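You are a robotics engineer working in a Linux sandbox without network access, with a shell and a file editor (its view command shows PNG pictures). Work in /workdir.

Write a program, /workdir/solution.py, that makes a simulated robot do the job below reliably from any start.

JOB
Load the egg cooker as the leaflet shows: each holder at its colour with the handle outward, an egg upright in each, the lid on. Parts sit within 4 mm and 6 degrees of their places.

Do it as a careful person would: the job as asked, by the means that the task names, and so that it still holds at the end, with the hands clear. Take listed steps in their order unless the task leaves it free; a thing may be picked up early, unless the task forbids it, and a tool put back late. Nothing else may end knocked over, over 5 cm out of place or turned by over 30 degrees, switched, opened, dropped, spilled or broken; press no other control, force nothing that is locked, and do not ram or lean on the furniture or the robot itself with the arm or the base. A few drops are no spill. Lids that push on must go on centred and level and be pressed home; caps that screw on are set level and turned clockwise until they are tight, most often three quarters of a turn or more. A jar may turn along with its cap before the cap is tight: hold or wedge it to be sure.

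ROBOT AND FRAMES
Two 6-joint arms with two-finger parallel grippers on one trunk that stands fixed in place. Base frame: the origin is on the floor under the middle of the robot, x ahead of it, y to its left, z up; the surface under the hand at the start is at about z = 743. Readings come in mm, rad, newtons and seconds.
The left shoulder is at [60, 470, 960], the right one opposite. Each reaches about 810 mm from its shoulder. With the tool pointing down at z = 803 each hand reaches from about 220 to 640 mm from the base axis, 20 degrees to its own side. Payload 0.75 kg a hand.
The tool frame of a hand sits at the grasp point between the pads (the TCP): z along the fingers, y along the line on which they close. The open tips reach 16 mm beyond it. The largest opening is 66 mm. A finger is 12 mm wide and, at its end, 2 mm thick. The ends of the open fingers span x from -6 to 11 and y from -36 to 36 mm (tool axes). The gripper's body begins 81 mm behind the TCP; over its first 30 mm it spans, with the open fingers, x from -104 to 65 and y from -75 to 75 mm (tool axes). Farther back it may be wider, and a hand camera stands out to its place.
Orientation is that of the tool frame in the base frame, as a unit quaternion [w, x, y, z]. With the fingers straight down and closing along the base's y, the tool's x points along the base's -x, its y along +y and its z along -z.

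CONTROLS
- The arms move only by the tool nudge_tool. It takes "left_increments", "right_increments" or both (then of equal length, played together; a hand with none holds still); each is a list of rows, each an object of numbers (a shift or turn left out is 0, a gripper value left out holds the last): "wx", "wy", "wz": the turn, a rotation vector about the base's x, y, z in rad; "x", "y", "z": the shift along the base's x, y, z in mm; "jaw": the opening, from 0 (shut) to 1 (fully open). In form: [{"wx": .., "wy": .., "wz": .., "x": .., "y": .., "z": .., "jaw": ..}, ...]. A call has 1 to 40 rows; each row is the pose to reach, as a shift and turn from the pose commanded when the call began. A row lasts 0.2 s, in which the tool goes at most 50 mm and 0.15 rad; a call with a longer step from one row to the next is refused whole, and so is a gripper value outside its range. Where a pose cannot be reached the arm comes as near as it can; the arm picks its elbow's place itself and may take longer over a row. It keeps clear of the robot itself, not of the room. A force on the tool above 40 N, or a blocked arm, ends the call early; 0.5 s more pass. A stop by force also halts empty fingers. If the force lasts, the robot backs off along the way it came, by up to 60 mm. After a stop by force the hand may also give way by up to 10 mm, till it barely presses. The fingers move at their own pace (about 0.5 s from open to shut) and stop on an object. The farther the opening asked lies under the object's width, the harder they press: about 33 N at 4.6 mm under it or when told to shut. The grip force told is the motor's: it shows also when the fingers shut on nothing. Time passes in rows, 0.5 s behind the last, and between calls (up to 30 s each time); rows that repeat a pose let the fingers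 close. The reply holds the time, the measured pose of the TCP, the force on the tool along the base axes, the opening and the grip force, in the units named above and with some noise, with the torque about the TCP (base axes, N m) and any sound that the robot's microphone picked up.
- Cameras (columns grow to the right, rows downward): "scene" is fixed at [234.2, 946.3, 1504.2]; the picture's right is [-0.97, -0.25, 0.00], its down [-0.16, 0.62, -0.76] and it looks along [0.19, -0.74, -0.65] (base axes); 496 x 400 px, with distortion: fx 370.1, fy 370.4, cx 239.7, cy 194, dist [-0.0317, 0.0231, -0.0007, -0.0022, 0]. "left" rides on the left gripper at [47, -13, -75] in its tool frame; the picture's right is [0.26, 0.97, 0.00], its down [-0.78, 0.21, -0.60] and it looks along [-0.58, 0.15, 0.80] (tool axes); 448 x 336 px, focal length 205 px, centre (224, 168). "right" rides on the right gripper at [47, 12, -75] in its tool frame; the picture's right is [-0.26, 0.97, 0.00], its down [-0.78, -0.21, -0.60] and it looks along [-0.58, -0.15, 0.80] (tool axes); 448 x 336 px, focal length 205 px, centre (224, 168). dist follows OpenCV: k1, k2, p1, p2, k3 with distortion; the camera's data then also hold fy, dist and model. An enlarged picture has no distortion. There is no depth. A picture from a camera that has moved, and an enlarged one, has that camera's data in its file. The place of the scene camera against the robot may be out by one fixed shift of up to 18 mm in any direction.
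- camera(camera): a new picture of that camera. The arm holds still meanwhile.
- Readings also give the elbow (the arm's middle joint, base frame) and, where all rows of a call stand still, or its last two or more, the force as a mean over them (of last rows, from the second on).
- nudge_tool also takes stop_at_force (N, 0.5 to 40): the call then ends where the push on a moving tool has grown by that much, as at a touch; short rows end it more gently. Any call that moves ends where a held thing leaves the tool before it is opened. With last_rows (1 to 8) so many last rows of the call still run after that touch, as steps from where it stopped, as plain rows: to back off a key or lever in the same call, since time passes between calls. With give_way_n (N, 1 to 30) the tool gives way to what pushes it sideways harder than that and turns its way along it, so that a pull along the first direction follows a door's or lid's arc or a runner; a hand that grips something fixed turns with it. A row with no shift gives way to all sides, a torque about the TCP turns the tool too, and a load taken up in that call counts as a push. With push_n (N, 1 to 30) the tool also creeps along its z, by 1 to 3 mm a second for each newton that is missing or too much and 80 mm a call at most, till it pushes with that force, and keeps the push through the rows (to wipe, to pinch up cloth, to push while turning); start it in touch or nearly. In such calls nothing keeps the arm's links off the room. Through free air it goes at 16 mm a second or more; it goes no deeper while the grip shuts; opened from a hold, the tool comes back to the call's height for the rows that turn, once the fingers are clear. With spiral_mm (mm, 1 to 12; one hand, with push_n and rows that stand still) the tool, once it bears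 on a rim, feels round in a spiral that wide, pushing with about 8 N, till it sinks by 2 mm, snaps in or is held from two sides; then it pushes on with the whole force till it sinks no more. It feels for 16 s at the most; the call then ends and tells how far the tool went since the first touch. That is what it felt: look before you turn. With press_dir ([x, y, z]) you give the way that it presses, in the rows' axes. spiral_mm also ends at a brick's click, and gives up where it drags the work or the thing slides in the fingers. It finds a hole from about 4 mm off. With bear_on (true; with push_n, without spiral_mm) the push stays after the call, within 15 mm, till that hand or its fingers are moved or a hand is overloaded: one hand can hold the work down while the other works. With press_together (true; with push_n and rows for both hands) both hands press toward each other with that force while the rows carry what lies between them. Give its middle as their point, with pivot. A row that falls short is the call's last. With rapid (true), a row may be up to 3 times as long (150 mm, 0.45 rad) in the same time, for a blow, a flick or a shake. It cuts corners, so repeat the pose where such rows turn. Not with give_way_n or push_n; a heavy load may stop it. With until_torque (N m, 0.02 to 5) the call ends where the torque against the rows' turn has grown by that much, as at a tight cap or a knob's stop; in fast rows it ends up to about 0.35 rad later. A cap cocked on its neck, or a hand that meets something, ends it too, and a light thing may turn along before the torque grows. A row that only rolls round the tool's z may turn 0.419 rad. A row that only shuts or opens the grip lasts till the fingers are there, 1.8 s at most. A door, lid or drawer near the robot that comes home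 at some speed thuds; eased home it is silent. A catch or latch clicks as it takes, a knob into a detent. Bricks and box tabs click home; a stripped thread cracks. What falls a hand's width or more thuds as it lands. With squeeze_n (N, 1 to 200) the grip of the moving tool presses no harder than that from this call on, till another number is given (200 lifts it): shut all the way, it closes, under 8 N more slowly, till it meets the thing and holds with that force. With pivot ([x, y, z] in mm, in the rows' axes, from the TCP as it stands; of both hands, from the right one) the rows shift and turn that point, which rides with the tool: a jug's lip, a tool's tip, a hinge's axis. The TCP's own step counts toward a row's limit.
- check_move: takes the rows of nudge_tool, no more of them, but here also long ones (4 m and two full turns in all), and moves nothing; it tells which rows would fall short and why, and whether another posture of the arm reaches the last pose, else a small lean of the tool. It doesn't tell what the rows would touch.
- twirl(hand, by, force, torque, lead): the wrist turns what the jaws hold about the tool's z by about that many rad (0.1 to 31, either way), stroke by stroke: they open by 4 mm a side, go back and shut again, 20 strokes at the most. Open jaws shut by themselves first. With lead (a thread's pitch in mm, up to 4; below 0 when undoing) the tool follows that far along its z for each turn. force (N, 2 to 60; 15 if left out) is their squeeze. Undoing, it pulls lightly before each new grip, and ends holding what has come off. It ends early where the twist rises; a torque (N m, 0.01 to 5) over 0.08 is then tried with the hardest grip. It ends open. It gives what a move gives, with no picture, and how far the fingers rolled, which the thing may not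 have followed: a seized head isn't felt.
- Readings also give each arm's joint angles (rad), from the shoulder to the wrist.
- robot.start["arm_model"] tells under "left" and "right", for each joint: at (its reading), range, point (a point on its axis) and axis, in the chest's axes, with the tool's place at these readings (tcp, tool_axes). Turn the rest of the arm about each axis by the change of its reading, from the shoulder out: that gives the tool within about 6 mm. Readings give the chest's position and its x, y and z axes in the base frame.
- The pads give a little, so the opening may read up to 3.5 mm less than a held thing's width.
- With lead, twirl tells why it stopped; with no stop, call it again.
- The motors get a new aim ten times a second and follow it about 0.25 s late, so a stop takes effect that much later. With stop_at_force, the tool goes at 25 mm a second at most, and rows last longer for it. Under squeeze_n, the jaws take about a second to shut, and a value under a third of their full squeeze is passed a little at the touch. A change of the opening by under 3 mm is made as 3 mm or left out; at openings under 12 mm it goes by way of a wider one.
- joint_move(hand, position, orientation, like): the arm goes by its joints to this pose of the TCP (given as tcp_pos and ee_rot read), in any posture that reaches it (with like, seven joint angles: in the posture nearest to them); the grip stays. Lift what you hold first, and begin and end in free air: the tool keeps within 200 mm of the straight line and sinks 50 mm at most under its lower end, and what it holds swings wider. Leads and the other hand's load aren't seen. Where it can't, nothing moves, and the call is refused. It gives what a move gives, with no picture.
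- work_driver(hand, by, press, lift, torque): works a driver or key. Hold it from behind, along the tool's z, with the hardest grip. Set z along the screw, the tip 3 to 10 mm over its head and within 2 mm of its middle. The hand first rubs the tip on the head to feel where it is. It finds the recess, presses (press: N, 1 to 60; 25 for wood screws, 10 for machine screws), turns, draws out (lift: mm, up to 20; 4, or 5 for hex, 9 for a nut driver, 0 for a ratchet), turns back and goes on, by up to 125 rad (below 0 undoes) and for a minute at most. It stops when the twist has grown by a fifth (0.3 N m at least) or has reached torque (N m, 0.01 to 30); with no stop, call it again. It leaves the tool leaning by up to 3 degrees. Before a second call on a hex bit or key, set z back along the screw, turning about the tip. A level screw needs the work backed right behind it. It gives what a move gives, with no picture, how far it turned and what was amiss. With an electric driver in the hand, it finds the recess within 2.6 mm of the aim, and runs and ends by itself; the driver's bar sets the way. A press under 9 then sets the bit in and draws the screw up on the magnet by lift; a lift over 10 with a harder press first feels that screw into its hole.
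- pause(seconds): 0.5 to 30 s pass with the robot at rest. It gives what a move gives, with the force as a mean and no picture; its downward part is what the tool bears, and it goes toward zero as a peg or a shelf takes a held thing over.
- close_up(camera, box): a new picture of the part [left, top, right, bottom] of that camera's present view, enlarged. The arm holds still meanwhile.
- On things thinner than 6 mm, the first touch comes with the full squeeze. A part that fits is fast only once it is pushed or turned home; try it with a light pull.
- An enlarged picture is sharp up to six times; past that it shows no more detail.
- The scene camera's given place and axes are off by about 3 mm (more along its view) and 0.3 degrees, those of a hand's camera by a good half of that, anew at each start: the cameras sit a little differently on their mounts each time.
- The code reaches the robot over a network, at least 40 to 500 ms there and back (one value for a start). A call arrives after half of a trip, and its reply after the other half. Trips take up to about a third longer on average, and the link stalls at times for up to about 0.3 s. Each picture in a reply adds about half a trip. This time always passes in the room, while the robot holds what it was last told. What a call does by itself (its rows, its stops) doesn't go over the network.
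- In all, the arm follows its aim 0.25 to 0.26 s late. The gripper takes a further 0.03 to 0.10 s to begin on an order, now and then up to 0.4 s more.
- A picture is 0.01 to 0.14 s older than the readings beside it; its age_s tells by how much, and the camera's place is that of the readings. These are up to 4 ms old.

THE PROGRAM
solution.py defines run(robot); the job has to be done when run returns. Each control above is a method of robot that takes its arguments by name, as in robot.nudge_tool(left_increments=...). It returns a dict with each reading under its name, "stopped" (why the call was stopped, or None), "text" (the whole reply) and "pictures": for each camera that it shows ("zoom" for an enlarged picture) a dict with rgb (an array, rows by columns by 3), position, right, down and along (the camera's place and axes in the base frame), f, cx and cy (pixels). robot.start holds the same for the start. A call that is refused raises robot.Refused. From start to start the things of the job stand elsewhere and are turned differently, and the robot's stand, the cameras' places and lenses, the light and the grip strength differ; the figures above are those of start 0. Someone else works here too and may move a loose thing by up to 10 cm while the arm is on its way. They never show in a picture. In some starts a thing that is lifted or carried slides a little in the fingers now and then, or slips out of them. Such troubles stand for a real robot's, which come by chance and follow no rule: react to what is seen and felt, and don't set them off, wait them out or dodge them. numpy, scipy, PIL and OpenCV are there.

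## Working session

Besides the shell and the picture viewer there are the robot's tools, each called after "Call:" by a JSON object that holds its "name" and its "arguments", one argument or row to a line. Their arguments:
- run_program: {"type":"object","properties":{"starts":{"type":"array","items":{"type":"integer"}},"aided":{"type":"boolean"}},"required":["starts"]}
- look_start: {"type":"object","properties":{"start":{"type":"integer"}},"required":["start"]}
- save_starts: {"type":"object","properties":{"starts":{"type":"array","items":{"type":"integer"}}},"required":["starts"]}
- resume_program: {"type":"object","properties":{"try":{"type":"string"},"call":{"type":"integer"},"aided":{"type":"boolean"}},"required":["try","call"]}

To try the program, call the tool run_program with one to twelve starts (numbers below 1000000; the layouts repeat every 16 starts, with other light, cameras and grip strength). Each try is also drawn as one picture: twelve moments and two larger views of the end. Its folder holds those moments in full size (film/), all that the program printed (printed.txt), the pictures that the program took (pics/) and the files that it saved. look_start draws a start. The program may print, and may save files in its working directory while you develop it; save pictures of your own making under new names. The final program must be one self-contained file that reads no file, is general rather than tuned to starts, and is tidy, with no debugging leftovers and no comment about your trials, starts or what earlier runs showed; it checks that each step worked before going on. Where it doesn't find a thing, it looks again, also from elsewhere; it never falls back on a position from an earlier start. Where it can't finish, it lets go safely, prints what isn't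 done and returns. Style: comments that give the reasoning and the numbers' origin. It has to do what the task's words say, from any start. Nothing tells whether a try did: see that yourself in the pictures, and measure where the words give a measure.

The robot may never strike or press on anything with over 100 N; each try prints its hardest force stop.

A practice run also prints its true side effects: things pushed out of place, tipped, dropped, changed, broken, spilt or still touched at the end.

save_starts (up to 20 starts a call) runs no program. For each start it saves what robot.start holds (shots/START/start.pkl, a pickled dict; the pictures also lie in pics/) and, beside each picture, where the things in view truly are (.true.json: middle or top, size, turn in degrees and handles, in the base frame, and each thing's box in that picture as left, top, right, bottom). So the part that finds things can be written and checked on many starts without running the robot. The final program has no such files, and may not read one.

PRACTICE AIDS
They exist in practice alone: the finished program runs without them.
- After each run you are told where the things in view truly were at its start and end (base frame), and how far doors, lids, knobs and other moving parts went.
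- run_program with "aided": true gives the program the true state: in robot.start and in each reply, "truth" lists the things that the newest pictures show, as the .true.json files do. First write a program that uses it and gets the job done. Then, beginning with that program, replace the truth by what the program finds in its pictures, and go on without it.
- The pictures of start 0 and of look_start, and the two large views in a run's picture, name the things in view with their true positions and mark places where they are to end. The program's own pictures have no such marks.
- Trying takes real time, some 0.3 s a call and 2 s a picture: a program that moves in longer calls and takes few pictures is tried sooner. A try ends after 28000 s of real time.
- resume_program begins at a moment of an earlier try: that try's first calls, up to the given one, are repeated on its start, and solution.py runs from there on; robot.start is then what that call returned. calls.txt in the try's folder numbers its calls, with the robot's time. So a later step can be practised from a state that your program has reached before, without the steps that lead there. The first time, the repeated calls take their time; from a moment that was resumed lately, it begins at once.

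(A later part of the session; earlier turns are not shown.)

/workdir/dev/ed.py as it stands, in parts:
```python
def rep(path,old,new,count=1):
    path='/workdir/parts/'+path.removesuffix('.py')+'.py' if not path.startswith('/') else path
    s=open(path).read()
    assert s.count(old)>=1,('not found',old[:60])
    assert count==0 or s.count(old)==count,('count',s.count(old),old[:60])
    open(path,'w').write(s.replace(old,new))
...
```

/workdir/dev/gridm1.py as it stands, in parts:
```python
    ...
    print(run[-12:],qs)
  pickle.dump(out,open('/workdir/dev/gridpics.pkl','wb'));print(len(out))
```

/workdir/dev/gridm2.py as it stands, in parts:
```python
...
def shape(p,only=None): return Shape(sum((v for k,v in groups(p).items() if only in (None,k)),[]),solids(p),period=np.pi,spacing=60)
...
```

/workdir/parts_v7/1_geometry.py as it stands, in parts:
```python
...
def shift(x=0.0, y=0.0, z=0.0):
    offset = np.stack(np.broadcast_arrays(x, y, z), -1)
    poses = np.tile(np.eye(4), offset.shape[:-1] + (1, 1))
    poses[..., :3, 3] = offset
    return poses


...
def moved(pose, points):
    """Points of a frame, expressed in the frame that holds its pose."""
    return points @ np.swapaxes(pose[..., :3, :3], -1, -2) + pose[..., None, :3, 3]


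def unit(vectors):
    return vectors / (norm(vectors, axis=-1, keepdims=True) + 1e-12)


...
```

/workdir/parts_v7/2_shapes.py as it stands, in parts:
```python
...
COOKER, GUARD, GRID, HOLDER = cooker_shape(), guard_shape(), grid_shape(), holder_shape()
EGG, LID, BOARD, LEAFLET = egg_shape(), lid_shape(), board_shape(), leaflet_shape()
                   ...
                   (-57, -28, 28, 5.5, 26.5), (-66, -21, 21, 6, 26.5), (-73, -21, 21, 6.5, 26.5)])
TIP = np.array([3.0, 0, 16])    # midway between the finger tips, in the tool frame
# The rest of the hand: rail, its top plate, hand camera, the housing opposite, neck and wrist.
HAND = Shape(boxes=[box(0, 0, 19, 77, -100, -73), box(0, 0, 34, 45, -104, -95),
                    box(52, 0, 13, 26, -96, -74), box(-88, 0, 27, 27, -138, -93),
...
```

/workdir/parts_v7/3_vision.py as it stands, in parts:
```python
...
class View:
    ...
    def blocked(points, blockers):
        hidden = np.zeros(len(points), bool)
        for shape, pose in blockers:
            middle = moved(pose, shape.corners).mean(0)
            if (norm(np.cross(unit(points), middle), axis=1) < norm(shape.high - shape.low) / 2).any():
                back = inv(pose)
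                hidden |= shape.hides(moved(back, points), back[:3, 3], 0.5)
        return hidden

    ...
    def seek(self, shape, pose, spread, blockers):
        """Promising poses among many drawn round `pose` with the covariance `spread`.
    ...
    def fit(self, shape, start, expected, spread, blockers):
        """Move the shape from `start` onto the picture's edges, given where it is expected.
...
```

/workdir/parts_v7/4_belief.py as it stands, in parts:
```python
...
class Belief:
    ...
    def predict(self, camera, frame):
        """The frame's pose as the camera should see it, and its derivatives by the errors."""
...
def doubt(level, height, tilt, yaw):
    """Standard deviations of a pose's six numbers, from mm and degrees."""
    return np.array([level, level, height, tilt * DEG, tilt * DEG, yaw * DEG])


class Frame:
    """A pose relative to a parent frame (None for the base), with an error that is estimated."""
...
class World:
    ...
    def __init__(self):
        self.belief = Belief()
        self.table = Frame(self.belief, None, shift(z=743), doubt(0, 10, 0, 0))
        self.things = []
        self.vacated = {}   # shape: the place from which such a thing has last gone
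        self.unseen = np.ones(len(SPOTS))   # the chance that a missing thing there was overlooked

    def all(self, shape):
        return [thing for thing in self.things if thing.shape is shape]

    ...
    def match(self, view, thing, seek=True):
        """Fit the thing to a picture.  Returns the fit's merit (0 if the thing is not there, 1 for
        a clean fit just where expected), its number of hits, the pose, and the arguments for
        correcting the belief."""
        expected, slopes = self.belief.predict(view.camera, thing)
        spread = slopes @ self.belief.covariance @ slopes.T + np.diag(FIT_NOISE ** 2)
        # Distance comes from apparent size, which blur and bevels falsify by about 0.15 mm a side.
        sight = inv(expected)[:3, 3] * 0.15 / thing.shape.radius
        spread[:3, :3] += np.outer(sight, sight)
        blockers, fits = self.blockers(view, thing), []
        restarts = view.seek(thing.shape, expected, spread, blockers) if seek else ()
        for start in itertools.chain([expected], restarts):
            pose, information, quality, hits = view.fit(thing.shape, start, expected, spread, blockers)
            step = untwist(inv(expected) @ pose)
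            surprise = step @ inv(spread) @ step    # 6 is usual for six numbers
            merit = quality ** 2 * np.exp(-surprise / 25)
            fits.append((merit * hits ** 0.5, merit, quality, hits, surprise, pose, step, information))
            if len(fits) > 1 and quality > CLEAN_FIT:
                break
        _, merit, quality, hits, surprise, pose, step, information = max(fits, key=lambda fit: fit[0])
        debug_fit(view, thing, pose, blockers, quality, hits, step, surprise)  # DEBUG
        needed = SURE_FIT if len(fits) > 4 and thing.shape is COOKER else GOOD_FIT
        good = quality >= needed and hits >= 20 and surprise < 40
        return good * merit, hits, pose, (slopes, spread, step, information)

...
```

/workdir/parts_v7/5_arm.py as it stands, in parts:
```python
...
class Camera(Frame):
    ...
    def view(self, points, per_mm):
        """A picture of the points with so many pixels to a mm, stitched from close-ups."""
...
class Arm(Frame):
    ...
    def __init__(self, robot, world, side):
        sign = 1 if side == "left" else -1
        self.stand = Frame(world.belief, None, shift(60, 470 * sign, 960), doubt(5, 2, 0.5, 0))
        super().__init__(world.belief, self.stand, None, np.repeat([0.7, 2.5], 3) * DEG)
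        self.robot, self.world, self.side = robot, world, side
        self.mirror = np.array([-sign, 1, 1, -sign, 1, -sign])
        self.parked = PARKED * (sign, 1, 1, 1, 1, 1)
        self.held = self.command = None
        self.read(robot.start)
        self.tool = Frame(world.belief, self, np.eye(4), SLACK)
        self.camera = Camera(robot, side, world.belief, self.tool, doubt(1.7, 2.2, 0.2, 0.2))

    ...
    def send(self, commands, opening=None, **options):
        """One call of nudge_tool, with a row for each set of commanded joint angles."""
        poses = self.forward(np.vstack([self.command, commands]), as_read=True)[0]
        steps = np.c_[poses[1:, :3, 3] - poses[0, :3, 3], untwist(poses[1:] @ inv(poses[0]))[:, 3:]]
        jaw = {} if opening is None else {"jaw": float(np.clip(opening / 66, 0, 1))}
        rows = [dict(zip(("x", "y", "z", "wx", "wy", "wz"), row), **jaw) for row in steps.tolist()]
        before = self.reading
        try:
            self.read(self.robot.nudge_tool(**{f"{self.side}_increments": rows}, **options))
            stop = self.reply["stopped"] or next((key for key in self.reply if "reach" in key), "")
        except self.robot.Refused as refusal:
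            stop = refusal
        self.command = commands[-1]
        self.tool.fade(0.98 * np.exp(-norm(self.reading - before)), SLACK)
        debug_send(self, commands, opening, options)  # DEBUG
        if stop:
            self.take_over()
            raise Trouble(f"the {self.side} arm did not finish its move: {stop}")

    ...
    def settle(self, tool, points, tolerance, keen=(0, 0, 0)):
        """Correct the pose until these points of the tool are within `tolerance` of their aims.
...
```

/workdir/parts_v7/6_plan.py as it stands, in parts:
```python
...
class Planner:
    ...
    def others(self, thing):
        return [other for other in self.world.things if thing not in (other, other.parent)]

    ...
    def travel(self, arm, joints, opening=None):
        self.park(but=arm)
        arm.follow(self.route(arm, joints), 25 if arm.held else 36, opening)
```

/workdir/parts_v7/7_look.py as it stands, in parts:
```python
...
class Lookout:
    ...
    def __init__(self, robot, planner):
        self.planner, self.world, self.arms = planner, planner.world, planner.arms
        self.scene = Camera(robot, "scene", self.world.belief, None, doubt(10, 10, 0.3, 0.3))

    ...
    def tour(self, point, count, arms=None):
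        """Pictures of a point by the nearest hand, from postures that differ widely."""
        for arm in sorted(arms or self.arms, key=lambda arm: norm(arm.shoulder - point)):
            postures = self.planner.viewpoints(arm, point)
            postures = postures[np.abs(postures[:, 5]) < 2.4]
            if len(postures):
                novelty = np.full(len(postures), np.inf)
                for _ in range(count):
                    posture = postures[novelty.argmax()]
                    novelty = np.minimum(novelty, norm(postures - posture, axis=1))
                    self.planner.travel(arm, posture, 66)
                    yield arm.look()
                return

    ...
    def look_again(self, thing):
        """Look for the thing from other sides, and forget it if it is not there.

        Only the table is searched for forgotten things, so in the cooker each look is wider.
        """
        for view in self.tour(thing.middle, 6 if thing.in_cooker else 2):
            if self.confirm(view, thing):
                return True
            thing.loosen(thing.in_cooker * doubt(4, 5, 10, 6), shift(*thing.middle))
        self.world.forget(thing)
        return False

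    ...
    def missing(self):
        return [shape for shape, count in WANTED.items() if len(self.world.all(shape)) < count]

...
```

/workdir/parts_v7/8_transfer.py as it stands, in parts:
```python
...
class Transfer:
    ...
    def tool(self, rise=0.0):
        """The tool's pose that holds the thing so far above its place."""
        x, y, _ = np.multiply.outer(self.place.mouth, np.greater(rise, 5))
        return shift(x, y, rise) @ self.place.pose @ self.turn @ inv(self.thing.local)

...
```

```bash
cd /workdir && n=$(grep -n "for view in itertools.islice(filter(plain" solution.py | cut -d: -f1); sed -n "$n,2000p" solution.py | head -c 29800
```

```text
        for view in itertools.islice(filter(plain, self.tour(thing.middle, 9)), 4):
            yield view.camera.view(thing.surroundings(8), 3)

    def tell_axis(self, egg, turns):
        """Find which of these turns about its middle sets a fallen egg's pose right.

        It looks much the same end for end, so enlarged pictures have to tell.  If they show no egg
        at all, it is forgotten.
        """
        middle = shift(z=EGG.high[2] / 2)
        turns, spread = middle @ turns @ inv(middle), np.diag(doubt(3, 3, 5, 5) ** 2)
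        hits = np.zeros(len(turns))
        for view in self.close_ups(egg):
            hits += [view.fit(EGG, pose, pose, spread, self.world.blockers(view, egg))[3]
                     for pose in inv(view.camera.pose) @ egg.pose @ turns]
        egg.attach(egg.parent, egg.pose @ turns[hits.argmax()])
        egg.loosen(doubt(4, 4, 8, 8), shift(*egg.middle))
        if not sum(self.world.observe(view, egg) for view in self.close_ups(egg)):
            self.world.forget(egg)

    def shell_votes(self, view, points):
        """What a picture tells for or against an unknown egg at each point."""
        seen = moved(inv(view.camera.pose), points)
        known = [blocker for blocker in self.world.blockers(view) if blocker[0] is EGG]
        telling = view.shows(points, self.world) & ~view.blocked(2 * seen, known)   # none behind it
        return telling * np.where(is_shell(view.colours(seen)), 1.0, -2.0)

    def search_cooker(self, cooker):
        """Look for an egg that has fallen into the cooker, where it may lie at any height and
        angle: it fills the space that looks brown from all sides."""
        axes = np.arange(-100, 101, 5), np.arange(-70, 71, 5), np.arange(FLOOR, RIM + 40, 5)
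        points, votes = moved(cooker.pose, lattice(*axes)), np.zeros(list(map(len, axes)))
        for view in self.tour(cooker.pose[:3, 3] + (0, 0, RIM), 6):
            self.take_in(view)
            votes += uniform_filter(self.shell_votes(view, points).reshape(votes.shape), 7)
        if votes.max() > 0.8:   # one clear view is worth 1, but the walls hide much
            egg = Thing(EGG, cooker, shift(*points[votes.argmax()]) @ shift(z=-EGG.high[2] / 2))
            self.world.things.append(egg)
            x, y, z = unit(box_skin((-1, -1, -1, 1, 1, 1), 0.5)).T
            self.tell_axis(egg, about("z", np.arctan2(y, x)) @ about("y", np.arccos(z)))

    def read_marks(self, view, cooker):
        """The colours that a picture shows on the rim, as votes: [colour, cell]."""
        pose, blockers = inv(view.camera.pose) @ cooker.pose, self.world.blockers(view, cooker)
        names = []
        for x, side in CELLS:
            mark, metal = (view.colour(moved(pose @ shift(x, side * MARK_ROW, RIM),
                                             lattice(along, (-2, 2), [0])), blockers)
                           for along in ((-10, -3, 3, 10), (-28, -23, 23, 28)))
            names.append(colour_name(mark, metal, 0.8))
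        return np.array([[name == colour for name in names] for colour in COLOURS])

    def missing(self):
        return [shape for shape, count in WANTED.items() if len(self.world.all(shape)) < count]

    def take_stock(self, view, spot=None):
        """Round a spot, or else everywhere: forget what has gone, and find what is missing."""
        world = self.world
        area = WORK_AREA if spot is None else around(spot, 190)
        for thing in self.take_in(view):
            inside = (thing.middle[:2] > area[:2]).all() and (thing.middle[:2] < area[2:]).all()
            loose = thing.parent is world.table and thing.shape is not COOKER
            if inside and loose and not world.observe(view, thing, nudged=True):
                world.forget(thing)
        for shape in self.missing():
            world.discover(view, shape, WANTED[shape] - len(world.all(shape)), area)
        plain = ((SPOTS[:, :2] - 30 > area[:2]) & (SPOTS[:, :2] + 30 < area[2:])).all(1)
        for corner in lattice((-25, 25), (-25, 25), [world.height + 10]):
            plain &= view.shows(SPOTS + corner, world)
        world.unseen[plain] *= 0.2

    def survey(self):
        self.planner.park()
        heights = self.world.height + np.array([-8, 157])
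        self.take_stock(self.overview(lattice(WORK_AREA[::2], WORK_AREA[1::2], heights), 1.0))

    def likely_spots(self):
        """How likely each spot is to hold a missing thing, before any looking."""
        spots = SPOTS + (0, 0, self.world.height + 30)
        gaps = clearance(spots[:, None], self.world.things, 300)
        chances = np.exp(-norm((spots - spots.mean(0)) / (350, 650, np.inf), axis=1) ** 2)
        hints = [self.world.vacated[shape] for shape in self.missing() if shape in self.world.vacated]
        hints += [board.middle for board in self.world.all(BOARD) if EGG in self.missing()]
        for hint in hints:
            chances += 8 * np.exp(-(norm(spots - hint, axis=1) / 130) ** 2)
        return chances * (gaps > 5)

    def search(self):
        """Look with the hands for what is still missing."""
        nearness = np.exp(-(norm(SPOTS[:, None] - SPOTS, axis=2) / 70) ** 2)
        for _ in range(14):
            if not self.missing():
                break
            best = (nearness @ (self.world.unseen * self.likely_spots())).argmax()
            spot = SPOTS[best] + (0, 0, self.world.height + 20)
            self.world.unseen[nearness[best] > 0.4] *= 0.3    # even if no hand gets a view of it
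            for view in self.tour(spot, 2):
                self.take_stock(view, spot)
                if not self.missing():
                    break

# ------------------------------------------------------------------------------- moving things

EGG_SQUEEZE = 12    # twenty times an egg's weight, and well under what cracks a shell


class Transfer:
    """One arm's handling of one thing, from the grasp to the release."""

    def __init__(self, lookout, arm, thing, start):
        self.lookout, self.planner, self.world = lookout, lookout.planner, lookout.world
        self.arm, self.thing = arm, thing
        self.place, self.turn = start, np.eye(4)    # whence the thing comes, later where it goes

    def grasp(self, hold, width):
        """Go to the thing, looking on the way whether it is still there, and shut the fingers."""
        arm, thing = self.arm, self.thing
        gap = self.planner.widest_gap(arm, thing, thing.pose @ hold, width)

        def way():
            return self.planner.way_back(arm, thing.pose @ hold)

        self.planner.travel(arm, arm.inverse(way()[-1]), width + gap)
        for steps in ([3, 2], [1], []):
            self.check_table(arm.look())
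            if steps:
                arm.follow(arm.inverse(way()[steps]), 20)
        arm.settle(way()[1], TIP[None], gap / 6)
        arm.follow(arm.inverse(way()[:1]), 8)
        is_egg = thing.shape is EGG
        for tries_left in (2, 1, 0):
            # A finger that meets a standing egg 1 mm early rolls it by over 2 degrees.
            arm.settle(way()[0], TIP[None], 1.2, way()[0][:3, 1] * is_egg)
            arm.grip(0, squeeze_n=EGG_SQUEEZE if is_egg else 200)
            # The arm may creep while the fingers shut, and leave them too near an edge.  Then they
            # take a new grip, except on an egg, which might fall over meanwhile.
            if is_egg or not tries_left or norm((inv(way()[0]) @ arm.tool.pose)[:3:2, 3]) < 3.5:
                break
            arm.grip(width + NARROW_GAP)
        if not max(width - 6, width / 2) < arm.opening < width + 3:
            raise Trouble(f"the fingers shut to {arm.opening} mm instead of on the {thing}")
        tips = arm.tool.pose @ shift(*TIP)      # the fingers have centred the thing between them
        off_centre = (inv(tips) @ way()[0] @ shift(*TIP))[1, 3]
        thing.attach(arm.tool, shift(*-off_centre * tips[:3, 1]) @ thing.pose)
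        thing.loosen(np.r_[1, 0.3, 1, np.full(3, 1.5 * DEG)], tips)
        arm.held = thing

    def check_table(self, view):
        """Make sure that nobody has moved the thing or one of its neighbours."""
        thing, world = self.thing, self.world
        doubtful = [other for other in self.lookout.take_in(view, thing)
                    if other.parent is world.table and other.shape in GRASPS
                    and norm(other.middle - thing.middle) < 150]
        if world.share_in_view(view, thing) > 0.3:
            doubtful.insert(0, thing)
        for other in doubtful:
            seen = world.observe(view, other, nudged=True) or self.seen_from_afar(other)
            if not seen and other.parent is world.table:
                world.forget(other)
                raise Trouble(f"the {other} is no longer where it was")

    def seen_from_afar(self, thing):
        return self.lookout.confirm(self.lookout.overview(thing.surroundings(12), 2), thing)

    def check_hold(self, thorough=False):
        """Measure how the thing sits in the fingers, since it may have slid."""
        arm, thing = self.arm, self.thing
        thing.loosen(SLIDE / 6, arm.tool.pose @ shift(*TIP))
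        if thorough:    # no weight takes up the play about the shoulder's upright axis
            arm.tool.loosen(doubt(0, 0, 0, 0.4), arm.stand.pose)
        seen = self.lookout.confirm(arm.look(), thing)
        if not seen:
            thing.loosen(SLIDE, arm.tool.pose @ shift(*TIP))
        if thorough or not seen:
            seen |= self.seen_from_afar(thing)
        return seen

    def lift(self):
        arm = self.arm
        arm.follow(arm.nearest_joints(self.planner.way_up(arm, arm.tool.pose, self.place)[1:]), 12)
        if not self.check_hold():
            raise Trouble(f"the {self.thing} is not seen in the hand")

    def costs(self, place):
        """The cost of each turn with which the thing, as it is held, can be left at the place."""
        return self.planner.access(self.arm, self.thing, place, inv(self.thing.local)[None],
                                   np.array([self.arm.opening]))[:, 0]

    def aim_at(self, place):
        # Of turns that are equally good, take the one that is nearest.
        swing = norm(untwist(inv(place.pose @ place.turns()) @ self.thing.pose)[:, 3:], axis=1)
        costs = self.costs(place) + 0.02 * swing
        if not np.isfinite(costs.min()):
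            raise Trouble(f"the {self.thing} does not fit its place as it is held")
        self.place, self.turn = place, place.turns()[costs.argmin()]

    def tool(self, rise=0.0):
        """The tool's pose that holds the thing so far above its place."""
        x, y, _ = np.multiply.outer(self.place.mouth, np.greater(rise, 5))
        return shift(x, y, rise) @ self.place.pose @ self.turn @ inv(self.thing.local)

    def height(self):
        return self.thing.pose[2, 3] - self.place.pose[2, 3]

    def move_to(self, rise, pace):
        heights = np.linspace(self.height(), rise, 2 + int(abs(self.height() - rise) / 10))[1:]
        self.arm.follow(self.arm.inverse(self.tool(heights)), pace)

    def steady(self, rise):
        self.arm.settle(self.tool(rise), moved(self.thing.local, self.thing.shape.corners[::2]), 1.2)

    def carry_over(self, place):
        """Carry the thing to just above the place."""
        arm = self.arm
        self.aim_at(place)
        self.planner.travel(arm, arm.inverse(self.planner.way_up(arm, self.tool(), place)[-1]))
        self.check_hold(thorough=True)
        self.aim_at(place)
        arm.follow(arm.inverse(self.planner.way_up(arm, self.tool(), place)[:0:-1]), 12)

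    def put(self, place):
        """Lower the thing into the place; where it catches, try again."""
        self.carry_over(place)
        for _ in range(4):
            self.check_hold(thorough=True)
            if self.enter() and self.touch_down():
                return self.release()
            self.move_to(place.depth + 8, 8)
        raise Trouble(f"the {self.thing} does not go down into its place")

    def rake(self, catch, places):
        """Hook the thing into another one and draw that along."""
        arm = self.arm
        self.carry_over(places[0])
        self.check_table(arm.look())
        self.check_hold(thorough=True)
        self.steady(13)
        self.move_to(0, 3)
        tools = np.array([place.pose for place in places]) @ inv(self.thing.local)
        # An egg topples ahead of the ring, which has to keep up with it or it rolls off sideways.
        arm.follow(arm.nearest_joints(tools), 22 if catch.shape is EGG else 6)
        catch.attach(self.world.table, places[-1].pose @ inv(places[0].local))
        catch.loosen(doubt(12, 0.3, 0.1, 15))

    def set_right(self, place):
        """Correct a thing that is in its place already, without taking it out."""
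        self.aim_at(place)
        if not self.touch_down():
            raise Trouble(f"the {self.thing} does not go down into its place")
        self.release()

    def enter(self):
        """Lower the thing past the edge at which a close fit begins."""
        depth = self.place.depth
        self.steady(depth + 6)
        if depth > 15:
            self.move_to(depth - 12, 5)
            self.check_hold()
            if self.height() > depth - 6 or norm(self.place.error(self.thing)[3:5]) > 3:
                return False
            self.move_to(6, 8)
        return True

    def touch_down(self):
        self.steady(4)
        if self.thing.shape is EGG and not self.place.in_cooker:
            # Dragged along the table by 2 mm an egg tips over, so it is let go just above it.
            for rise in (1.5, 1, 0.5, 0):
                if self.height() > 1.8:
                    self.move_to(rise, 3)
        else:
            self.move_to(0, 3)
            for depth in (2.5, 4.5, 7):     # until the thing stays behind the command
                self.arm.press(self.tool(), depth)
                if self.height() > 2.2 - depth:
                    break
        return self.height() < (5 if self.place.in_cooker else 9)

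    def let_go(self, support):
        """Open the fingers as wide as there is room for."""
        arm, thing = self.arm, self.thing
        arm.held = None
        thing.attach(support, thing.pose)
        thing.loosen(doubt(1.5, 1.5, 2, 2), shift(*thing.middle))
        arm.grip(arm.opening + self.planner.widest_gap(arm, thing, arm.tool.pose, arm.opening))

    def come_to_rest(self):
        """Expect what the place does to a thing that is let go: a ring centres, a floor levels.

        The lid is left to be measured in full, since a rib on the rim would tilt it only little.
        """
        thing, place = self.thing, self.place
        local = inv(place.pose) @ thing.pose
        if thing.shape is EGG and place.in_cooker:
            thing.attach(place.parent, place.pose)
            thing.loosen(doubt(0.6, 0.8, 2.5, 0), place.pose @ shift(z=EGG_WAIST))
            place.parent.loosen(doubt(1, 0, 0, 1))      # the light holder may have given way
        elif thing.shape is not LID and tilt_of(place.pose) < 1:
            thing.attach(place.parent, place.pose @ flat(*local[:2, 3], 0, yaw_of(local)))
            thing.loosen(doubt(2.5, 0.3, 1.5 if thing.shape is EGG else 0.1, 2))

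    def release(self):
        """Let go, draw back, and see whether the thing has stayed."""
        arm, thing = self.arm, self.thing
        self.let_go(self.place.parent)
        self.come_to_rest()
        way = arm.nearest_joints(self.planner.way_back(arm, arm.tool.pose))
        arm.follow(way[1:3], 10)
        seen = self.lookout.confirm(arm.look(), thing)
        arm.follow(way[3:], 20)
        if not seen and thing.shape is EGG and not thing.in_cooker:
            self.world.forget(thing)    # if it lies, it would pass for upright from some sides
            raise Trouble("the egg may have fallen over")
        if not seen and not self.lookout.look_again(thing):
            raise Trouble(f"the {thing} did not stay where it was put")

    def abandon(self):
        """After a trouble: put down what the hand still holds, and get clear."""
        arm, thing, place = self.arm, self.thing, self.place
        if arm.held:
            arm.grip(0)
            if arm.opening > 2:
                return self.set_aside()
            arm.held = None
            if place.in_cooker and norm(place.error(thing)[:2]) < 15:   # it may have fallen in
                thing.attach(place.parent, place.pose @ self.turn)
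                thing.loosen(doubt(3, 3, 6, 3), shift(*thing.middle))
                self.get_clear()
                return self.lookout.look_again(thing)
            self.world.forget(thing)
        self.get_clear()

    def set_aside(self):
        """Lift the thing straight out and put it on the table: standing, lying or as it hangs."""
        arm, thing = self.arm, self.thing
        rise = self.planner.cruise() - thing.surroundings(0)[:, 2].min()
        if rise > 0:
            arm.follow(arm.nearest_joints(shift(z=np.linspace(0, rise, 8)[1:]) @ arm.tool.pose), 12)
        if self.check_hold(thorough=True):
            for place in sorted(self.planner.stops(thing), key=lambda stop: tilt_of(stop.pose) > 1):
                if np.isfinite(self.costs(place).min()):
                    return self.put(place)
        for spot in self.planner.free_spots(thing)[:1]:
            above = shift(*(spot - thing.middle)[:2]) @ arm.tool.pose
            self.planner.travel(arm, arm.nearest_joints(above))
            self.lay_down()
            return self.world.forget(thing)
        raise Trouble(f"there is no place to set the {thing} down")

    def get_clear(self):
        arm = self.arm
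        if arm.tool.pose[2, 3] < self.planner.cruise() + 10:
            arm.grip(arm.opening + NARROW_GAP)
            arm.follow(arm.nearest_joints(self.planner.way_back(arm, arm.tool.pose)[1:]), 15)

    def lay_down(self):
        """As a last resort, lower the thing where it is until something bears it, and let go."""
        arm = self.arm
        if arm.held:
            drop = self.thing.surroundings(0)[:, 2].min() - self.world.height
            with contextlib.suppress(Trouble):
```

```bash
cd /workdir && sed -n "2001,2300p" solution.py | head -c 29800; awk 'length>100{print FNR": "length": "$0}' solution.py
```

```text
                for tool in shift(z=-np.arange(0, drop + 3, 3)) @ arm.tool.pose:
                    arm.follow(arm.nearest_joints(tool[None]), 3)
                    if arm.tool.pose[2, 3] > tool[2, 3] + 4:
                        break
            self.let_go(self.world.table)
        self.get_clear()


# ------------------------------------------------------------------------------------- the job

# A step is a kind of part and a colour.  The leaflet orders the stages, but not the steps within
# one.  Holders stay in the later stages because their neighbours and the eggs may nudge them.
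HOLDERS, EGGS = ([(shape, colour) for colour in COLOURS] for shape in (HOLDER, EGG))
STAGES = [[(GUARD, None)], [(GRID, None)], HOLDERS[:3], HOLDERS, HOLDERS + EGGS, [(LID, None)]]
# The share of the tolerance beyond which a part is taken up, for each round over a stage.  The
# first rounds keep a quarter for the error of measuring; the later ones are for mishaps.
ROUNDS = (0.75, 0.75, 0.75, 1, 1, 1.25, 1.25, 1.25)


class Job:
    def __init__(self, robot):
        self.world = World()
        self.arms = [Arm(robot, self.world, side) for side in ("left", "right")]
        self.planner = Planner(self.world, self.arms)
        self.lookout = Lookout(robot, self.planner)
        self.cells = {}         # colour: the cell at its mark
        self.transfer = None    # the one that is under way

    @property
    def cooker(self):
        if not self.world.all(COOKER):
            raise Trouble("the cooker is not found")
        return self.world.all(COOKER)[0]

    def prepare(self):
        """Swing the arms out of the view, high over all things, and find those."""
        for arm in self.arms:
            arm.take_over()
        for arm in self.arms:
            self.attempt(arm.follow, [np.r_[arm.joints[0], arm.parked[1:]], arm.parked], 35)
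        self.attempt(self.lookout.survey)
        for _ in range(3):
            self.attempt(self.study_cooker)
            if self.cells:
                return self.attempt(self.lookout.search)
        raise Trouble("it is not known which holder goes where")

    def study_cooker(self):
        """Read the marks, and learn each arm's errors, from five pictures by each hand."""
        votes = np.zeros((6, 6))
        for arm in self.arms[::-1]:
            for view in self.lookout.tour(self.cooker.pose[:3, 3] + (0, 0, RIM), 5, [arm]):
                self.lookout.take_in(view)
                votes += self.lookout.read_marks(view, self.cooker)
        pairs = linear_sum_assignment(votes, maximize=True)
        if np.count_nonzero(votes[pairs]) < 5:
            raise Trouble("the marks on the rim cannot be read")
        self.cells = {COLOURS[colour]: CELLS[cell] for colour, cell in zip(*pairs)}

    def part(self, shape, colour):
        """The part for a step, or None if none is known."""
        # First an egg that is in this holder already, then one astray in the cooker; or else the
        # nearest, since it may bar the others.
        supports = [shape is EGG and self.part(HOLDER, colour), *self.world.all(COOKER),
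                    self.world.table]
        parts = [part for part in self.world.all(shape)
                 if part.parent in supports and (shape is not HOLDER or part.colour == colour)]
        return min(parts, default=None, key=lambda part: (
            supports.index(part.parent), part.tries,
            min(norm(part.middle - arm.shoulder) for arm in self.arms)))

    def loaded(self, shape, colour):
        """The step's part if it is in the cooker, or else None."""
        part = self.part(shape, colour)
        return part if part and part.in_cooker else None

    def seat(self, shape, colour):
        """The place that the leaflet shows for a part."""
        floor = FLOOR + GUARD_PLATE
        if shape is GUARD:      # its feet are set in, so the close fit begins at the plate
            return Place(shape, self.cooker, shift(z=FLOOR), RIM - FLOOR - 8)
        if shape is GRID:
            return Place(shape, self.cooker, shift(z=floor), RIM - floor)
        if shape is LID:        # it passes between the handles
            return Place(shape, self.cooker, shift(z=RIM - LID_RIB), 48)
        if shape is HOLDER:
            x, side = self.cells[colour]
            outward = flat(x, side * ROW, floor, (side - 1) * np.pi / 2)
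            return Place(shape, self.cooker, outward, GRID_WALL)
        if not self.loaded(HOLDER, colour):
            raise Trouble("the holder for this egg is not in the cooker")
        # An egg keeps away from the handle's stem for as long as it can.
        return Place(shape, self.loaded(HOLDER, colour), shift(z=EGG_IN_RING), 6, (0, -7, 0))

    def goal(self, shape, colour):
        """The place to aim for.  The grid has 2.5 mm of play in the cooker, and a holder 2 mm in
        the grid: it enters its cell in the middle and then uses most of that toward its seat."""
        place, grid = self.seat(shape, colour), self.loaded(GRID, None)
        if shape is HOLDER and grid:
            middle = flat(*grid.local[:2, 3], 0, wrapped(yaw_of(grid.local), np.pi)) @ place.local
            toward = np.clip((place.local - middle)[:3, 3], -1.5, 1.5)
            place.local, place.mouth = shift(*toward) @ middle, self.cooker.pose[:3, :3] @ -toward
        return place

    def misfit(self, step):
        """How much of the tolerance of 4 mm and 6 degrees the step's part uses up."""
        part = self.loaded(*step)
        if not part:
            return np.inf
        error = self.seat(*step).error(part)
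        return max(norm(error[:3]) / 4, norm(error[3:]) / 6)

    def place_of(self, thing, goal):
        """The thing's present place, with the depth from which it has to be lifted straight."""
        if thing.parent is goal.parent:
            return Place(thing.shape, thing.parent, thing.local, goal.depth)
        raised = thing.shape is EGG and thing.pose[2, 3] > self.world.height + EGG_IN_BOARD / 2
        return Place(thing.shape, thing.parent, thing.local, 10 * raised)

    def bring(self, step):
        """Bring a part to its place, by way of the table where one grasp does not serve."""
        thing, goal = self.part(*step), self.goal(*step)
        if not thing:
            raise Trouble(f"{self.describe(step)} is not found")
        thing.tries += 1
        for _ in range(7):
            if self.planner.needs_raking(thing):
                self.get_at(thing)
                continue
            start = self.place_of(thing, goal)
            arm, grasp, target = self.planner.first_leg(thing, start, goal)
            self.transfer = Transfer(self.lookout, arm, thing, start)
            self.transfer.grasp(grasp["pose"], grasp["width"])
            if target is goal and norm(goal.error(thing)[:3]) < 6:
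                self.transfer.set_right(goal)
            else:
                self.transfer.lift()
                self.transfer.put(target)
            self.transfer = None
            if target is goal:
                return
        raise Trouble(f"the {thing} gets no nearer to its place")

    def gather(self):
        """Rake in what is out of reach while there are still holders at hand to do it with.

        An egg within 780 mm is only barred by its neighbours, and those will go before it.
        """
        far = {thing: self.planner.overreach(thing.middle) - 80 * (thing.shape is EGG)
               for thing in self.world.things}
        for thing in sorted(far, key=far.get):
            if far[thing] > 0 and thing in self.world.things and self.planner.needs_raking(thing):
                self.attempt(self.get_at, thing)

    def get_at(self, thing):
        """Rake a thing that is out of reach nearer, or else put aside a neighbour that bars it."""
        for view in self.lookout.tour(thing.middle, 3):
            self.lookout.take_in(view)
        rake, arm, grasp, places = self.planner.raking(thing)
        rake.tries += 1
        self.transfer = Transfer(self.lookout, arm, rake, Place(HOLDER, rake.parent, rake.local))
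        self.transfer.grasp(grasp["pose"], grasp["width"])
        self.transfer.lift()
        if places:
            self.transfer.rake(thing, places)
        self.transfer.set_aside()
        self.transfer = None
        if places and thing.shape is EGG:   # it lies now, and may have rolled
            self.world.forget(thing)
            self.recover()
        elif not self.lookout.look_again(thing):
            raise Trouble(f"the {thing} is not where the rake should have left it")

    def review(self, stage):
        """Measure anew, from three sides, how the parts of a stage sit."""
        for part in filter(None, (self.loaded(*step) for step in stage)):
            part.loosen(doubt(0, 0, 1, 0) if part.shape is EGG else doubt(1, 0, 0, 1),
                        shift(*part.middle))
        for view in self.lookout.tour(self.cooker.pose[:3, 3] + (0, 0, RIM), 3):
            self.lookout.take_in(view)

    def recover(self):
        """Free the hand, find out anew where things are, and look closely at the doubtful ones."""
        if self.transfer:
            self.transfer.abandon()
            self.transfer = None
        for arm in self.arms:
            arm.take_over()
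        settled = [thing for thing in self.world.things
                   if not thing.tries or thing.parent is not self.world.table]
        self.lookout.survey()
        if EGG in self.lookout.missing() and EGG in self.world.vacated:
            self.lookout.search_cooker(self.cooker)
        self.lookout.search()
        for spot in [thing.middle for thing in self.world.things if thing not in settled]:
            for view in self.lookout.tour(spot, 3):
                self.lookout.take_stock(view, spot)
        for egg in self.world.all(EGG):
            if tilt_of(egg.pose) > 45 * DEG and not egg.in_cooker:
                self.lookout.tell_axis(egg, about("y", np.array([0, np.pi])))

    def attempt(self, action, *arguments):
        """Carry out an action, and recover if it meets with trouble."""
        for _ in range(5):
            try:
                return action(*arguments)
            except Trouble as trouble:
                print("Trouble:", trouble)
                action, arguments = self.recover, ()
        raise Trouble("one trouble follows another")

    def load(self):
        for stage in STAGES:
            for allowed in ROUNDS:
                allowed /= 2 if stage[0][0] is GRID else 1     # the holders inherit its error
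                amiss = [step for step in stage if self.misfit(step) > allowed]
                if not amiss:
                    break
                if stage[-1][0] is HOLDER:
                    self.gather()
                for step in amiss:
                    self.attempt(self.bring, step)
                self.attempt(self.review, stage)
            if max(map(self.misfit, stage)) > 2.5:
                raise Trouble("nothing more may go in while a part is out of its place")

    def describe(self, step):
        shape, colour = step
        return f"the {NAMES[shape]}" + (f" for the {colour} mark" if colour else "")

    def finish(self):
        """Leave the hands empty and clear, and tell what is not done."""
        try:
            if self.transfer:
                self.transfer.lay_down()
            self.planner.park()
        except Trouble as trouble:
            print("Not parked:", trouble)
        steps = dict.fromkeys(itertools.chain(*STAGES))
        undone = [self.describe(step) for step in steps if self.misfit(step) > 1]
        print("Not in place: " + ", ".join(undone) if undone else "The egg cooker is loaded.")


def run(robot):
    job = Job(robot)
    try:
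        job.prepare()
        job.load()
    except Trouble as trouble:
        print("Giving up:", trouble)
    job.finish()
440: 103:             if (norm(np.cross(unit(points), middle), axis=1) < norm(shape.high - shape.low) / 2).any():
461: 103:             dx, dy = cv2.Sobel(smooth, -1, 1, 0, scale=1 / 8), cv2.Sobel(smooth, -1, 0, 1, scale=1 / 8)
470: 102:             self.fields[level] = cv2.GaussianBlur(small, (0, 0), blur * scale) * (1 + blur / 2), scale
554: 101:                 pull = np.c_[normals, -(normals * points[:, :2] / depth).sum(1)] * self.focal / depth
774: 103:             pose, information, quality, hits = view.fit(thing.shape, start, expected, spread, blockers)
778: 103:             fits.append((merit * hits ** 0.5, merit, quality, hits, surprise, pose, step, information))
781: 102:         _, merit, quality, hits, surprise, pose, step, information = max(fits, key=lambda fit: fit[0])
1721: 102:         hints = [self.world.vacated[shape] for shape in self.missing() if shape in self.world.vacated]
1849: 101:         self.arm.settle(self.tool(rise), moved(self.thing.local, self.thing.shape.corners[::2]), 1.2)
```

```bash
cd /workdir && cat runs/045_start810005/printed.txt | head -20; grep -n "cannot reach" -B14 -A12 runs/045_start810005/log.txt | cut -c1-200; ls runs/045_start810005/film | head -20; grep -n "DEBUG" parts/*.py | cut -c1-160
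```

```text
Trouble: the left arm cannot reach that pose
The egg cooker is loaded.
208-[542] bend 155 at grasp [ 0.9  0.7 -0.2  0.   0.  -0.1]
209-[545] closed 16.8 [ 1.   0.2 -0.2  0.2  0.  -0. ] 
210-   fit#96 left white holder: q=0.94 hits=77 step=[-0.1  3.9 -2.1] [ 2.8  0.1 -0.2] s=3
211-[549] in hand True 16.8 [-0.4  4.9 -1.8  2.8  0.2 -0.1] 
212-[549] put costs 0.8310401798073445
213-   fit#97 left white holder: q=0.90 hits=73 step=[ 0.3  0.9 -0.2] [ 0.6 -0.2  0.1] s=1
214-   fit#98 scene white holder: q=0.85 hits=92 step=[ 2.  -0.8  0.9] [-0.3  0.1 -0. ] s=1
215-   fit#99 scene white holder: q=0.86 hits=93 step=[ 2.4 -1.   1.2] [-0.3  0.1 -0. ] s=1
216-[554] in hand True 16.8 [-0.2  5.6 -2.3  3.1  0.1 -0.1] 
217-[554] put costs 1.0238137446760625
218-   fit#100 left white holder: q=0.95 hits=82 step=[ 0.1  5.7 -3.2] [ 3.4 -0.1  0. ] s=13
219-   fit#101 left white holder: q=0.97 hits=83 step=[ 0.2  5.9 -3.1] [ 3.8 -0.2  0.1] s=1
220-   fit#102 scene white holder: q=0.91 hits=101 step=[ 1.5 -0.5  0.1] [-0.3  0.1 -0. ] s=2
221-[559] in hand True 16.8 [-0.  11.8 -5.8  6.6 -0.  -0.1] 
222:[559] TROUBLE the left arm cannot reach that pose
223-   fit#103 left white holder: q=0.91 hits=78 step=[ 0.  -0.5  0.8] [-0.3 -0.  -0.1] s=0
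224-   fit#104 scene white holder: q=0.85 hits=93 step=[ 3.  -0.4  3.2] [-0.1  0.1 -0.1] s=5
225-   fit#105 scene white holder: q=0.83 hits=91 step=[ 2.5 -0.2  2.8] [-0.   0.1 -0.1] s=1
226-[565] in hand True 16.8 [-0.1 11.5 -5.   6.3 -0.  -0.1] 
227-[565] put costs 0.09228609709815516
228-   fit#106 left white holder: q=0.93 hits=80 step=[ 0.3  0.2 -0.1] [ 0.4 -0.1  0.1] s=1
229-   fit#107 scene white holder: q=0.95 hits=121 step=[ 0.6 -0.4 -0. ] [ 0.1 -0.1  0.2] s=2
230-[571] in hand True 16.8 [ 0.3 11.8 -5.1  6.7 -0.2  0. ] 
231-[571] put costs 0.05430470216113967
232-   fit#108 left white holder: q=0.92 hits=79 step=[-0.2  0.1  0. ] [ 0.1 -0.   0. ] s=0
233-   fit#109 scene white holder: q=0.94 hits=120 step=[ 0.  -0.8 -0.2] [ 0. -0.  0.] s=1
234-[576] in hand True 16.8 [ 0.2 11.8 -5.2  6.8 -0.1  0. ] 
00_0s.png
01_90s.png
02_143s.png
03_231s.png
04_359s.png
05_561s.png
06_780s.png
07_1076s.png
08_1328s.png
09_1633s.png
10_1934s.png
11_2320s.png
parts/4_belief.py:149:        debug_say("forget", thing, thing.pose[:3, 3])  # DEBUG
parts/4_belief.py:186:        debug_fit(view, thing, pose, blockers, quality, hits, step, surprise)  # DEBUG
parts/4_belief.py:281:            debug_cand(view, shape, pose, quality, hits, needed)  # DEBUG
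parts/4_belief.py:319:        debug_say("found", thing, thing.middle, round(tilt_of(thing.pose) / DEG))  # DEBUG
parts/5_arm.py:168:            debug_say("joint_move refused")  # DEBUG
parts/5_arm.py:185:        debug_send(self, commands, opening, options)  # DEBUG
parts/5_arm.py:222:            debug_settle(self, tool, miss)  # DEBUG
parts/6_plan.py:265:            debug_say("no way", taking.min(1), leaving[0].min(1))  # DEBUG
parts/6_plan.py:269:        debug_plan(self, thing, taking, leaving, costs, places, target, arm, grasp)  # DEBUG
parts/6_plan.py:325:            debug_say("raking", rake, least)  # DEBUG
parts/7_look.py:45:                debug_say("absent", thing, round(share, 2), round(norm(view.camera.pose[:3, 3] - thing.middle)))  # DEBUG
parts/7_look.py:86:        debug_say("ends", np.sort(hits)[::-1][:6])  # DEBUG
parts/7_look.py:107:        debug_say("stray", votes.max(), points[votes.argmax()])  # DEBUG
parts/7_look.py:168:            debug_say("search", spot, [NAMES[s] for s in self.missing()])  # DEBUG
parts/8_transfer.py:18:        arm.hold = hold  # DEBUG
parts/8_transfer.py:34:            debug_say(f"bend {100 * (arm.joints[2] - BEND):.0f}", "at grasp", untwist(inv(way()[0]) @ arm.tool.pose) / doubt(1, 1, 1, 1))
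parts/8_transfer.py:36:            debug_say("closed", arm.opening, untwist(inv(way()[0]) @ arm.tool.pose) / doubt(1, 1, 1, 1), debug_truth(arm, thing) if thing
parts/8_transfer.py:78:        debug_say("in hand", seen, arm.opening, untwist(arm.hold @ thing.local) / doubt(1, 1, 1, 1), debug_truth(arm, thing) if thorough 
parts/8_transfer.py:96:        debug_say("put costs", costs.min())  # DEBUG
parts/8_transfer.py:112:        debug_say("down", rise, self.place.error(self.thing), self.arm.reply[self.arm.side + "_wrist_force"])  # DEBUG
parts/8_transfer.py:116:        debug_say("hover", self.place.error(self.thing))  # DEBUG
parts/8_transfer.py:144:        debug_say("hook", debug_truth(arm, self.thing), debug_truth(arm, catch))  # DEBUG
parts/8_transfer.py:151:        debug_say("dragged", self.height(), debug_truth(arm, self.thing), debug_truth(arm, catch))  # DEBUG
parts/8_transfer.py:183:                debug_say("press", depth, self.place.error(self.thing), self.arm.reply[self.arm.side + "_wrist_force"])  # DEBUG
parts/8_transfer.py:214:        debug_say("before release", debug_truth(arm, thing) if thing.shape is EGG else "")  # DEBUG
parts/8_transfer.py:221:        debug_say("left", seen, self.place.error(thing), debug_truth(arm, thing))  # DEBUG
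parts/9_job.py:49:        debug_say("cooker", self.cooker.pose[:3, 3], yaw_of(self.cooker.pose) / DEG, votes[pairs], pairs[1])  # DEBUG
parts/9_job.py:134:            debug_save(self)  # DEBUG
parts/9_job.py:136:                debug_say("misfit", self.describe(step), round(self.misfit(step), 2), self.seat(*step).error(thing))  # DEBUG
parts/9_job.py:156:        debug_say("rake", rake, arm.side, grasp["width"], len(places))  # DEBUG
parts/9_job.py:170:        debug_save(self)  # DEBUG
parts/9_job.py:179:        for step in stage:  # DEBUG
parts/9_job.py:180:            debug_say("review", self.describe(step), round(self.misfit(step), 2), self.loaded(*step) and self.seat(*step).error(self.loaded(*
parts/9_job.py:209:                debug_say("TROUBLE", trouble)  # DEBUG
parts/9_job.py:215:            if debug_skip(self, stage): continue  # DEBUG
parts/9_job.py:244:        debug_end(self)  # DEBUG
parts/9_job.py:251:        debug_save(job)  # DEBUG
```

View /workdir/runs/045_start810005/film.png

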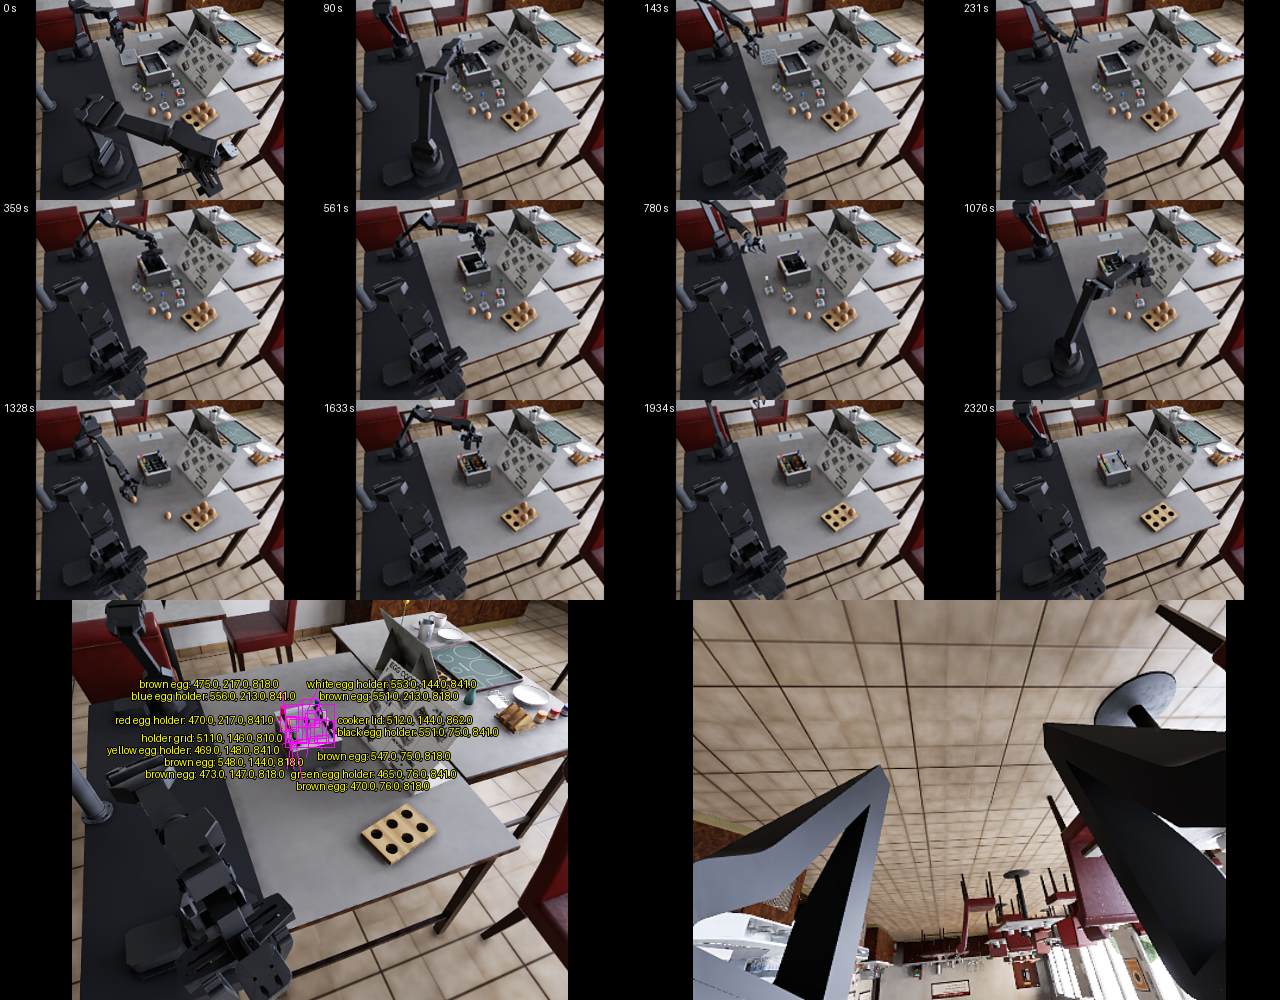

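```bash
cd /workdir && cat > /tmp/tidy.py <<'EOF'
import sys; sys.path.insert(0,'/workdir/dev')
from ed import rep
# ---- long lines
rep('3_vision','''            middle = moved(pose, shape.corners).mean(0)
            if (norm(np.cross(unit(points), middle), axis=1) < norm(shape.high - shape.low) / 2).any():
''','''            passing = norm(np.cross(unit(points), moved(pose, shape.corners).mean(0)), axis=1)
            if (passing < norm(shape.high - shape.low) / 2).any():
''')
rep('3_vision','''            dx, dy = cv2.Sobel(smooth, -1, 1, 0, scale=1 / 8), cv2.Sobel(smooth, -1, 0, 1, scale=1 / 8)
''','''            dx, dy = (cv2.Sobel(smooth, -1, *order, scale=1 / 8) for order in ((1, 0), (0, 1)))
''')
rep('3_vision','''            self.fields[level] = cv2.GaussianBlur(small, (0, 0), blur * scale) * (1 + blur / 2), scale
''','''            gain = 1 + blur / 2     # makes up for how much the blur weakens a thin line
            self.fields[level] = gain * cv2.GaussianBlur(small, (0, 0), blur * scale), scale
''')
rep('3_vision','''                pull = np.c_[normals, -(normals * points[:, :2] / depth).sum(1)] * self.focal / depth
                pull = pull @ pose[:3, :3]
''','''                pull = np.c_[normals, -(normals * points[:, :2] / depth).sum(1)]
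                pull = (pull * self.focal / depth) @ pose[:3, :3]   # pixels per mm of the shape
''')
rep('4_belief','''            pose, information, quality, hits = view.fit(thing.shape, start, expected, spread, blockers)
''','''            pose, information, quality, hits = view.fit(shape, start, expected, spread, blockers)
''')
rep('4_belief','''        expected, slopes = self.belief.predict(view.camera, thing)
        spread = slopes''','''        shape = thing.shape
        expected, slopes = self.belief.predict(view.camera, thing)
        spread = slopes''')
rep('4_belief','''* 0.15 / thing.shape.radius''','''* 0.15 / shape.radius''')
rep('4_belief','''view.seek(thing.shape, expected, spread, blockers) if seek''','''view.seek(shape, expected, spread, blockers) if seek''')
rep('4_belief','''            fits.append((merit * hits ** 0.5, merit, quality, hits, surprise, pose, step, information))
''','''            fits.append((merit, hits, quality, surprise, pose, step, information))
''')
rep('4_belief','''        _, merit, quality, hits, surprise, pose, step, information = max(fits, key=lambda fit: fit[0])
''','''        best = max(fits, key=lambda fit: fit[0] * fit[1] ** 0.5)    # by merit, and by hits a little
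        merit, hits, quality, surprise, pose, step, information = best
''')
rep('4_belief','''len(fits) > 4 and thing.shape is COOKER''','''len(fits) > 4 and shape is COOKER''')
rep('7_look','''        hints = [self.world.vacated[shape] for shape in self.missing() if shape in self.world.vacated]
        hints += [board.middle for board in self.world.all(BOARD) if EGG in self.missing()]
        for hint in hints:
''','''        hints = [place for shape, place in self.world.vacated.items() if shape in self.missing()]
        hints += [board.middle for board in self.world.all(BOARD) if EGG in self.missing()]
        for hint in hints:      # a thing is moved by up to 100 mm, or rolls about as far
''')
rep('8_transfer','''        self.arm.settle(self.tool(rise), moved(self.thing.local, self.thing.shape.corners[::2]), 1.2)
''','''        """Bring the underside's corners to within 1.2 mm, under the 2 mm of play in a close fit."""
        underside = moved(self.thing.local, self.thing.shape.corners[::2])
        self.arm.settle(self.tool(rise), underside, 1.2)
''')
# ---- comments
rep('7_look','''        Only the table is searched for forgotten things, so in the cooker each look is wider.
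''','''        In the cooker a forgotten thing is hard to find again, so there each look is wider.
''')
rep('9_job','''        """The part for a step, or None if none is known."""
        # First an egg that is in this holder already, then one astray in the cooker; or else the
        # nearest, since it may bar the others.
''','''        """The part for a step, or None if none is known.

        Of the eggs that is one in this holder already, then one astray in the cooker; or else the
        nearest of the least tried, since it may bar the others.
        """
''')
rep('4_belief','''        self.table = Frame(self.belief, None, shift(z=743), doubt(0, 10, 0, 0))
''','''        # The table's height is given only roughly; the pictures make it exact.
        self.table = Frame(self.belief, None, shift(z=743), doubt(0, 10, 0, 0))
''')
rep('5_arm','''        self.stand = Frame(world.belief, None, shift(60, 470 * sign, 960), doubt(5, 2, 0.5, 0))
''','''        # The shoulder's place and the sizes of the errors are those given for the robot: the tool
        # is some mm and 2 to 6 degrees from where it is read, so mostly the wrist's joints err.
        self.stand = Frame(world.belief, None, shift(60, 470 * sign, 960), doubt(5, 2, 0.5, 0))
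''')
rep('7_look','''        self.scene = Camera(robot''','''        # Its given place may be out by up to 18 mm, and its axes by 0.3 degrees.
        self.scene = Camera(robot''')
rep('2_shapes','''TIP = np.array([3.0, 0, 16])    # midway between the finger tips, in the tool frame
''','''TIP = np.array([3.0, 0, 16])    # midway between the finger tips, in the tool frame
FULL_OPENING = 66.0
''')
rep('5_arm','opening / 66, 0, 1','opening / FULL_OPENING, 0, 1')
rep('6_plan','66.0','FULL_OPENING',2)
rep('7_look','travel(arm, posture, 66)','travel(arm, posture, FULL_OPENING)')
EOF
python3 /tmp/tidy.py; tail -5 parts/7_look.py | cat -A | cut -c1-80; head -4 parts/8_transfer.py; tail -14 parts/9_job.py; grep -n "^# ----" -B3 parts/*.py | cut -c1-70
```

```text
            for view in self.tour(spot, 2):$
                self.take_stock(view, spot)$
                if not self.missing():$
                    break$
$
# ------------------------------------------------------------------------------- moving things

EGG_SQUEEZE = 12    # twenty times an egg's weight, and well under what cracks a shell

        undone = [self.describe(step) for step in steps if self.misfit(step) > 1]
        print("Not in place: " + ", ".join(undone) if undone else "The egg cooker is loaded.")
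        debug_end(self)  # DEBUG


def run(robot):
    job = Job(robot)
    try:
        job.prepare()
        debug_save(job)  # DEBUG
        job.load()
    except Trouble as trouble:
        print("Giving up:", trouble)
    job.finish()
parts/1_geometry.py-25-    """A step did not go as planned; the messag
parts/1_geometry.py-26-
parts/1_geometry.py-27-
parts/1_geometry.py:28:# ---------------------------------------------
--
parts/2_shapes.py:1:# ------------------------------------------------
--
parts/3_vision.py:1:# ------------------------------------------------
--
parts/4_belief.py:1:# ------------------------------------------------
--
parts/5_arm.py:1:# ---------------------------------------------------
--
parts/6_plan.py:1:# --------------------------------------------------
--
parts/7_look.py:1:# --------------------------------------------------
--
parts/8_transfer.py:1:# ----------------------------------------------
--
parts/9_job.py-1-
parts/9_job.py:2:# ---------------------------------------------------
```

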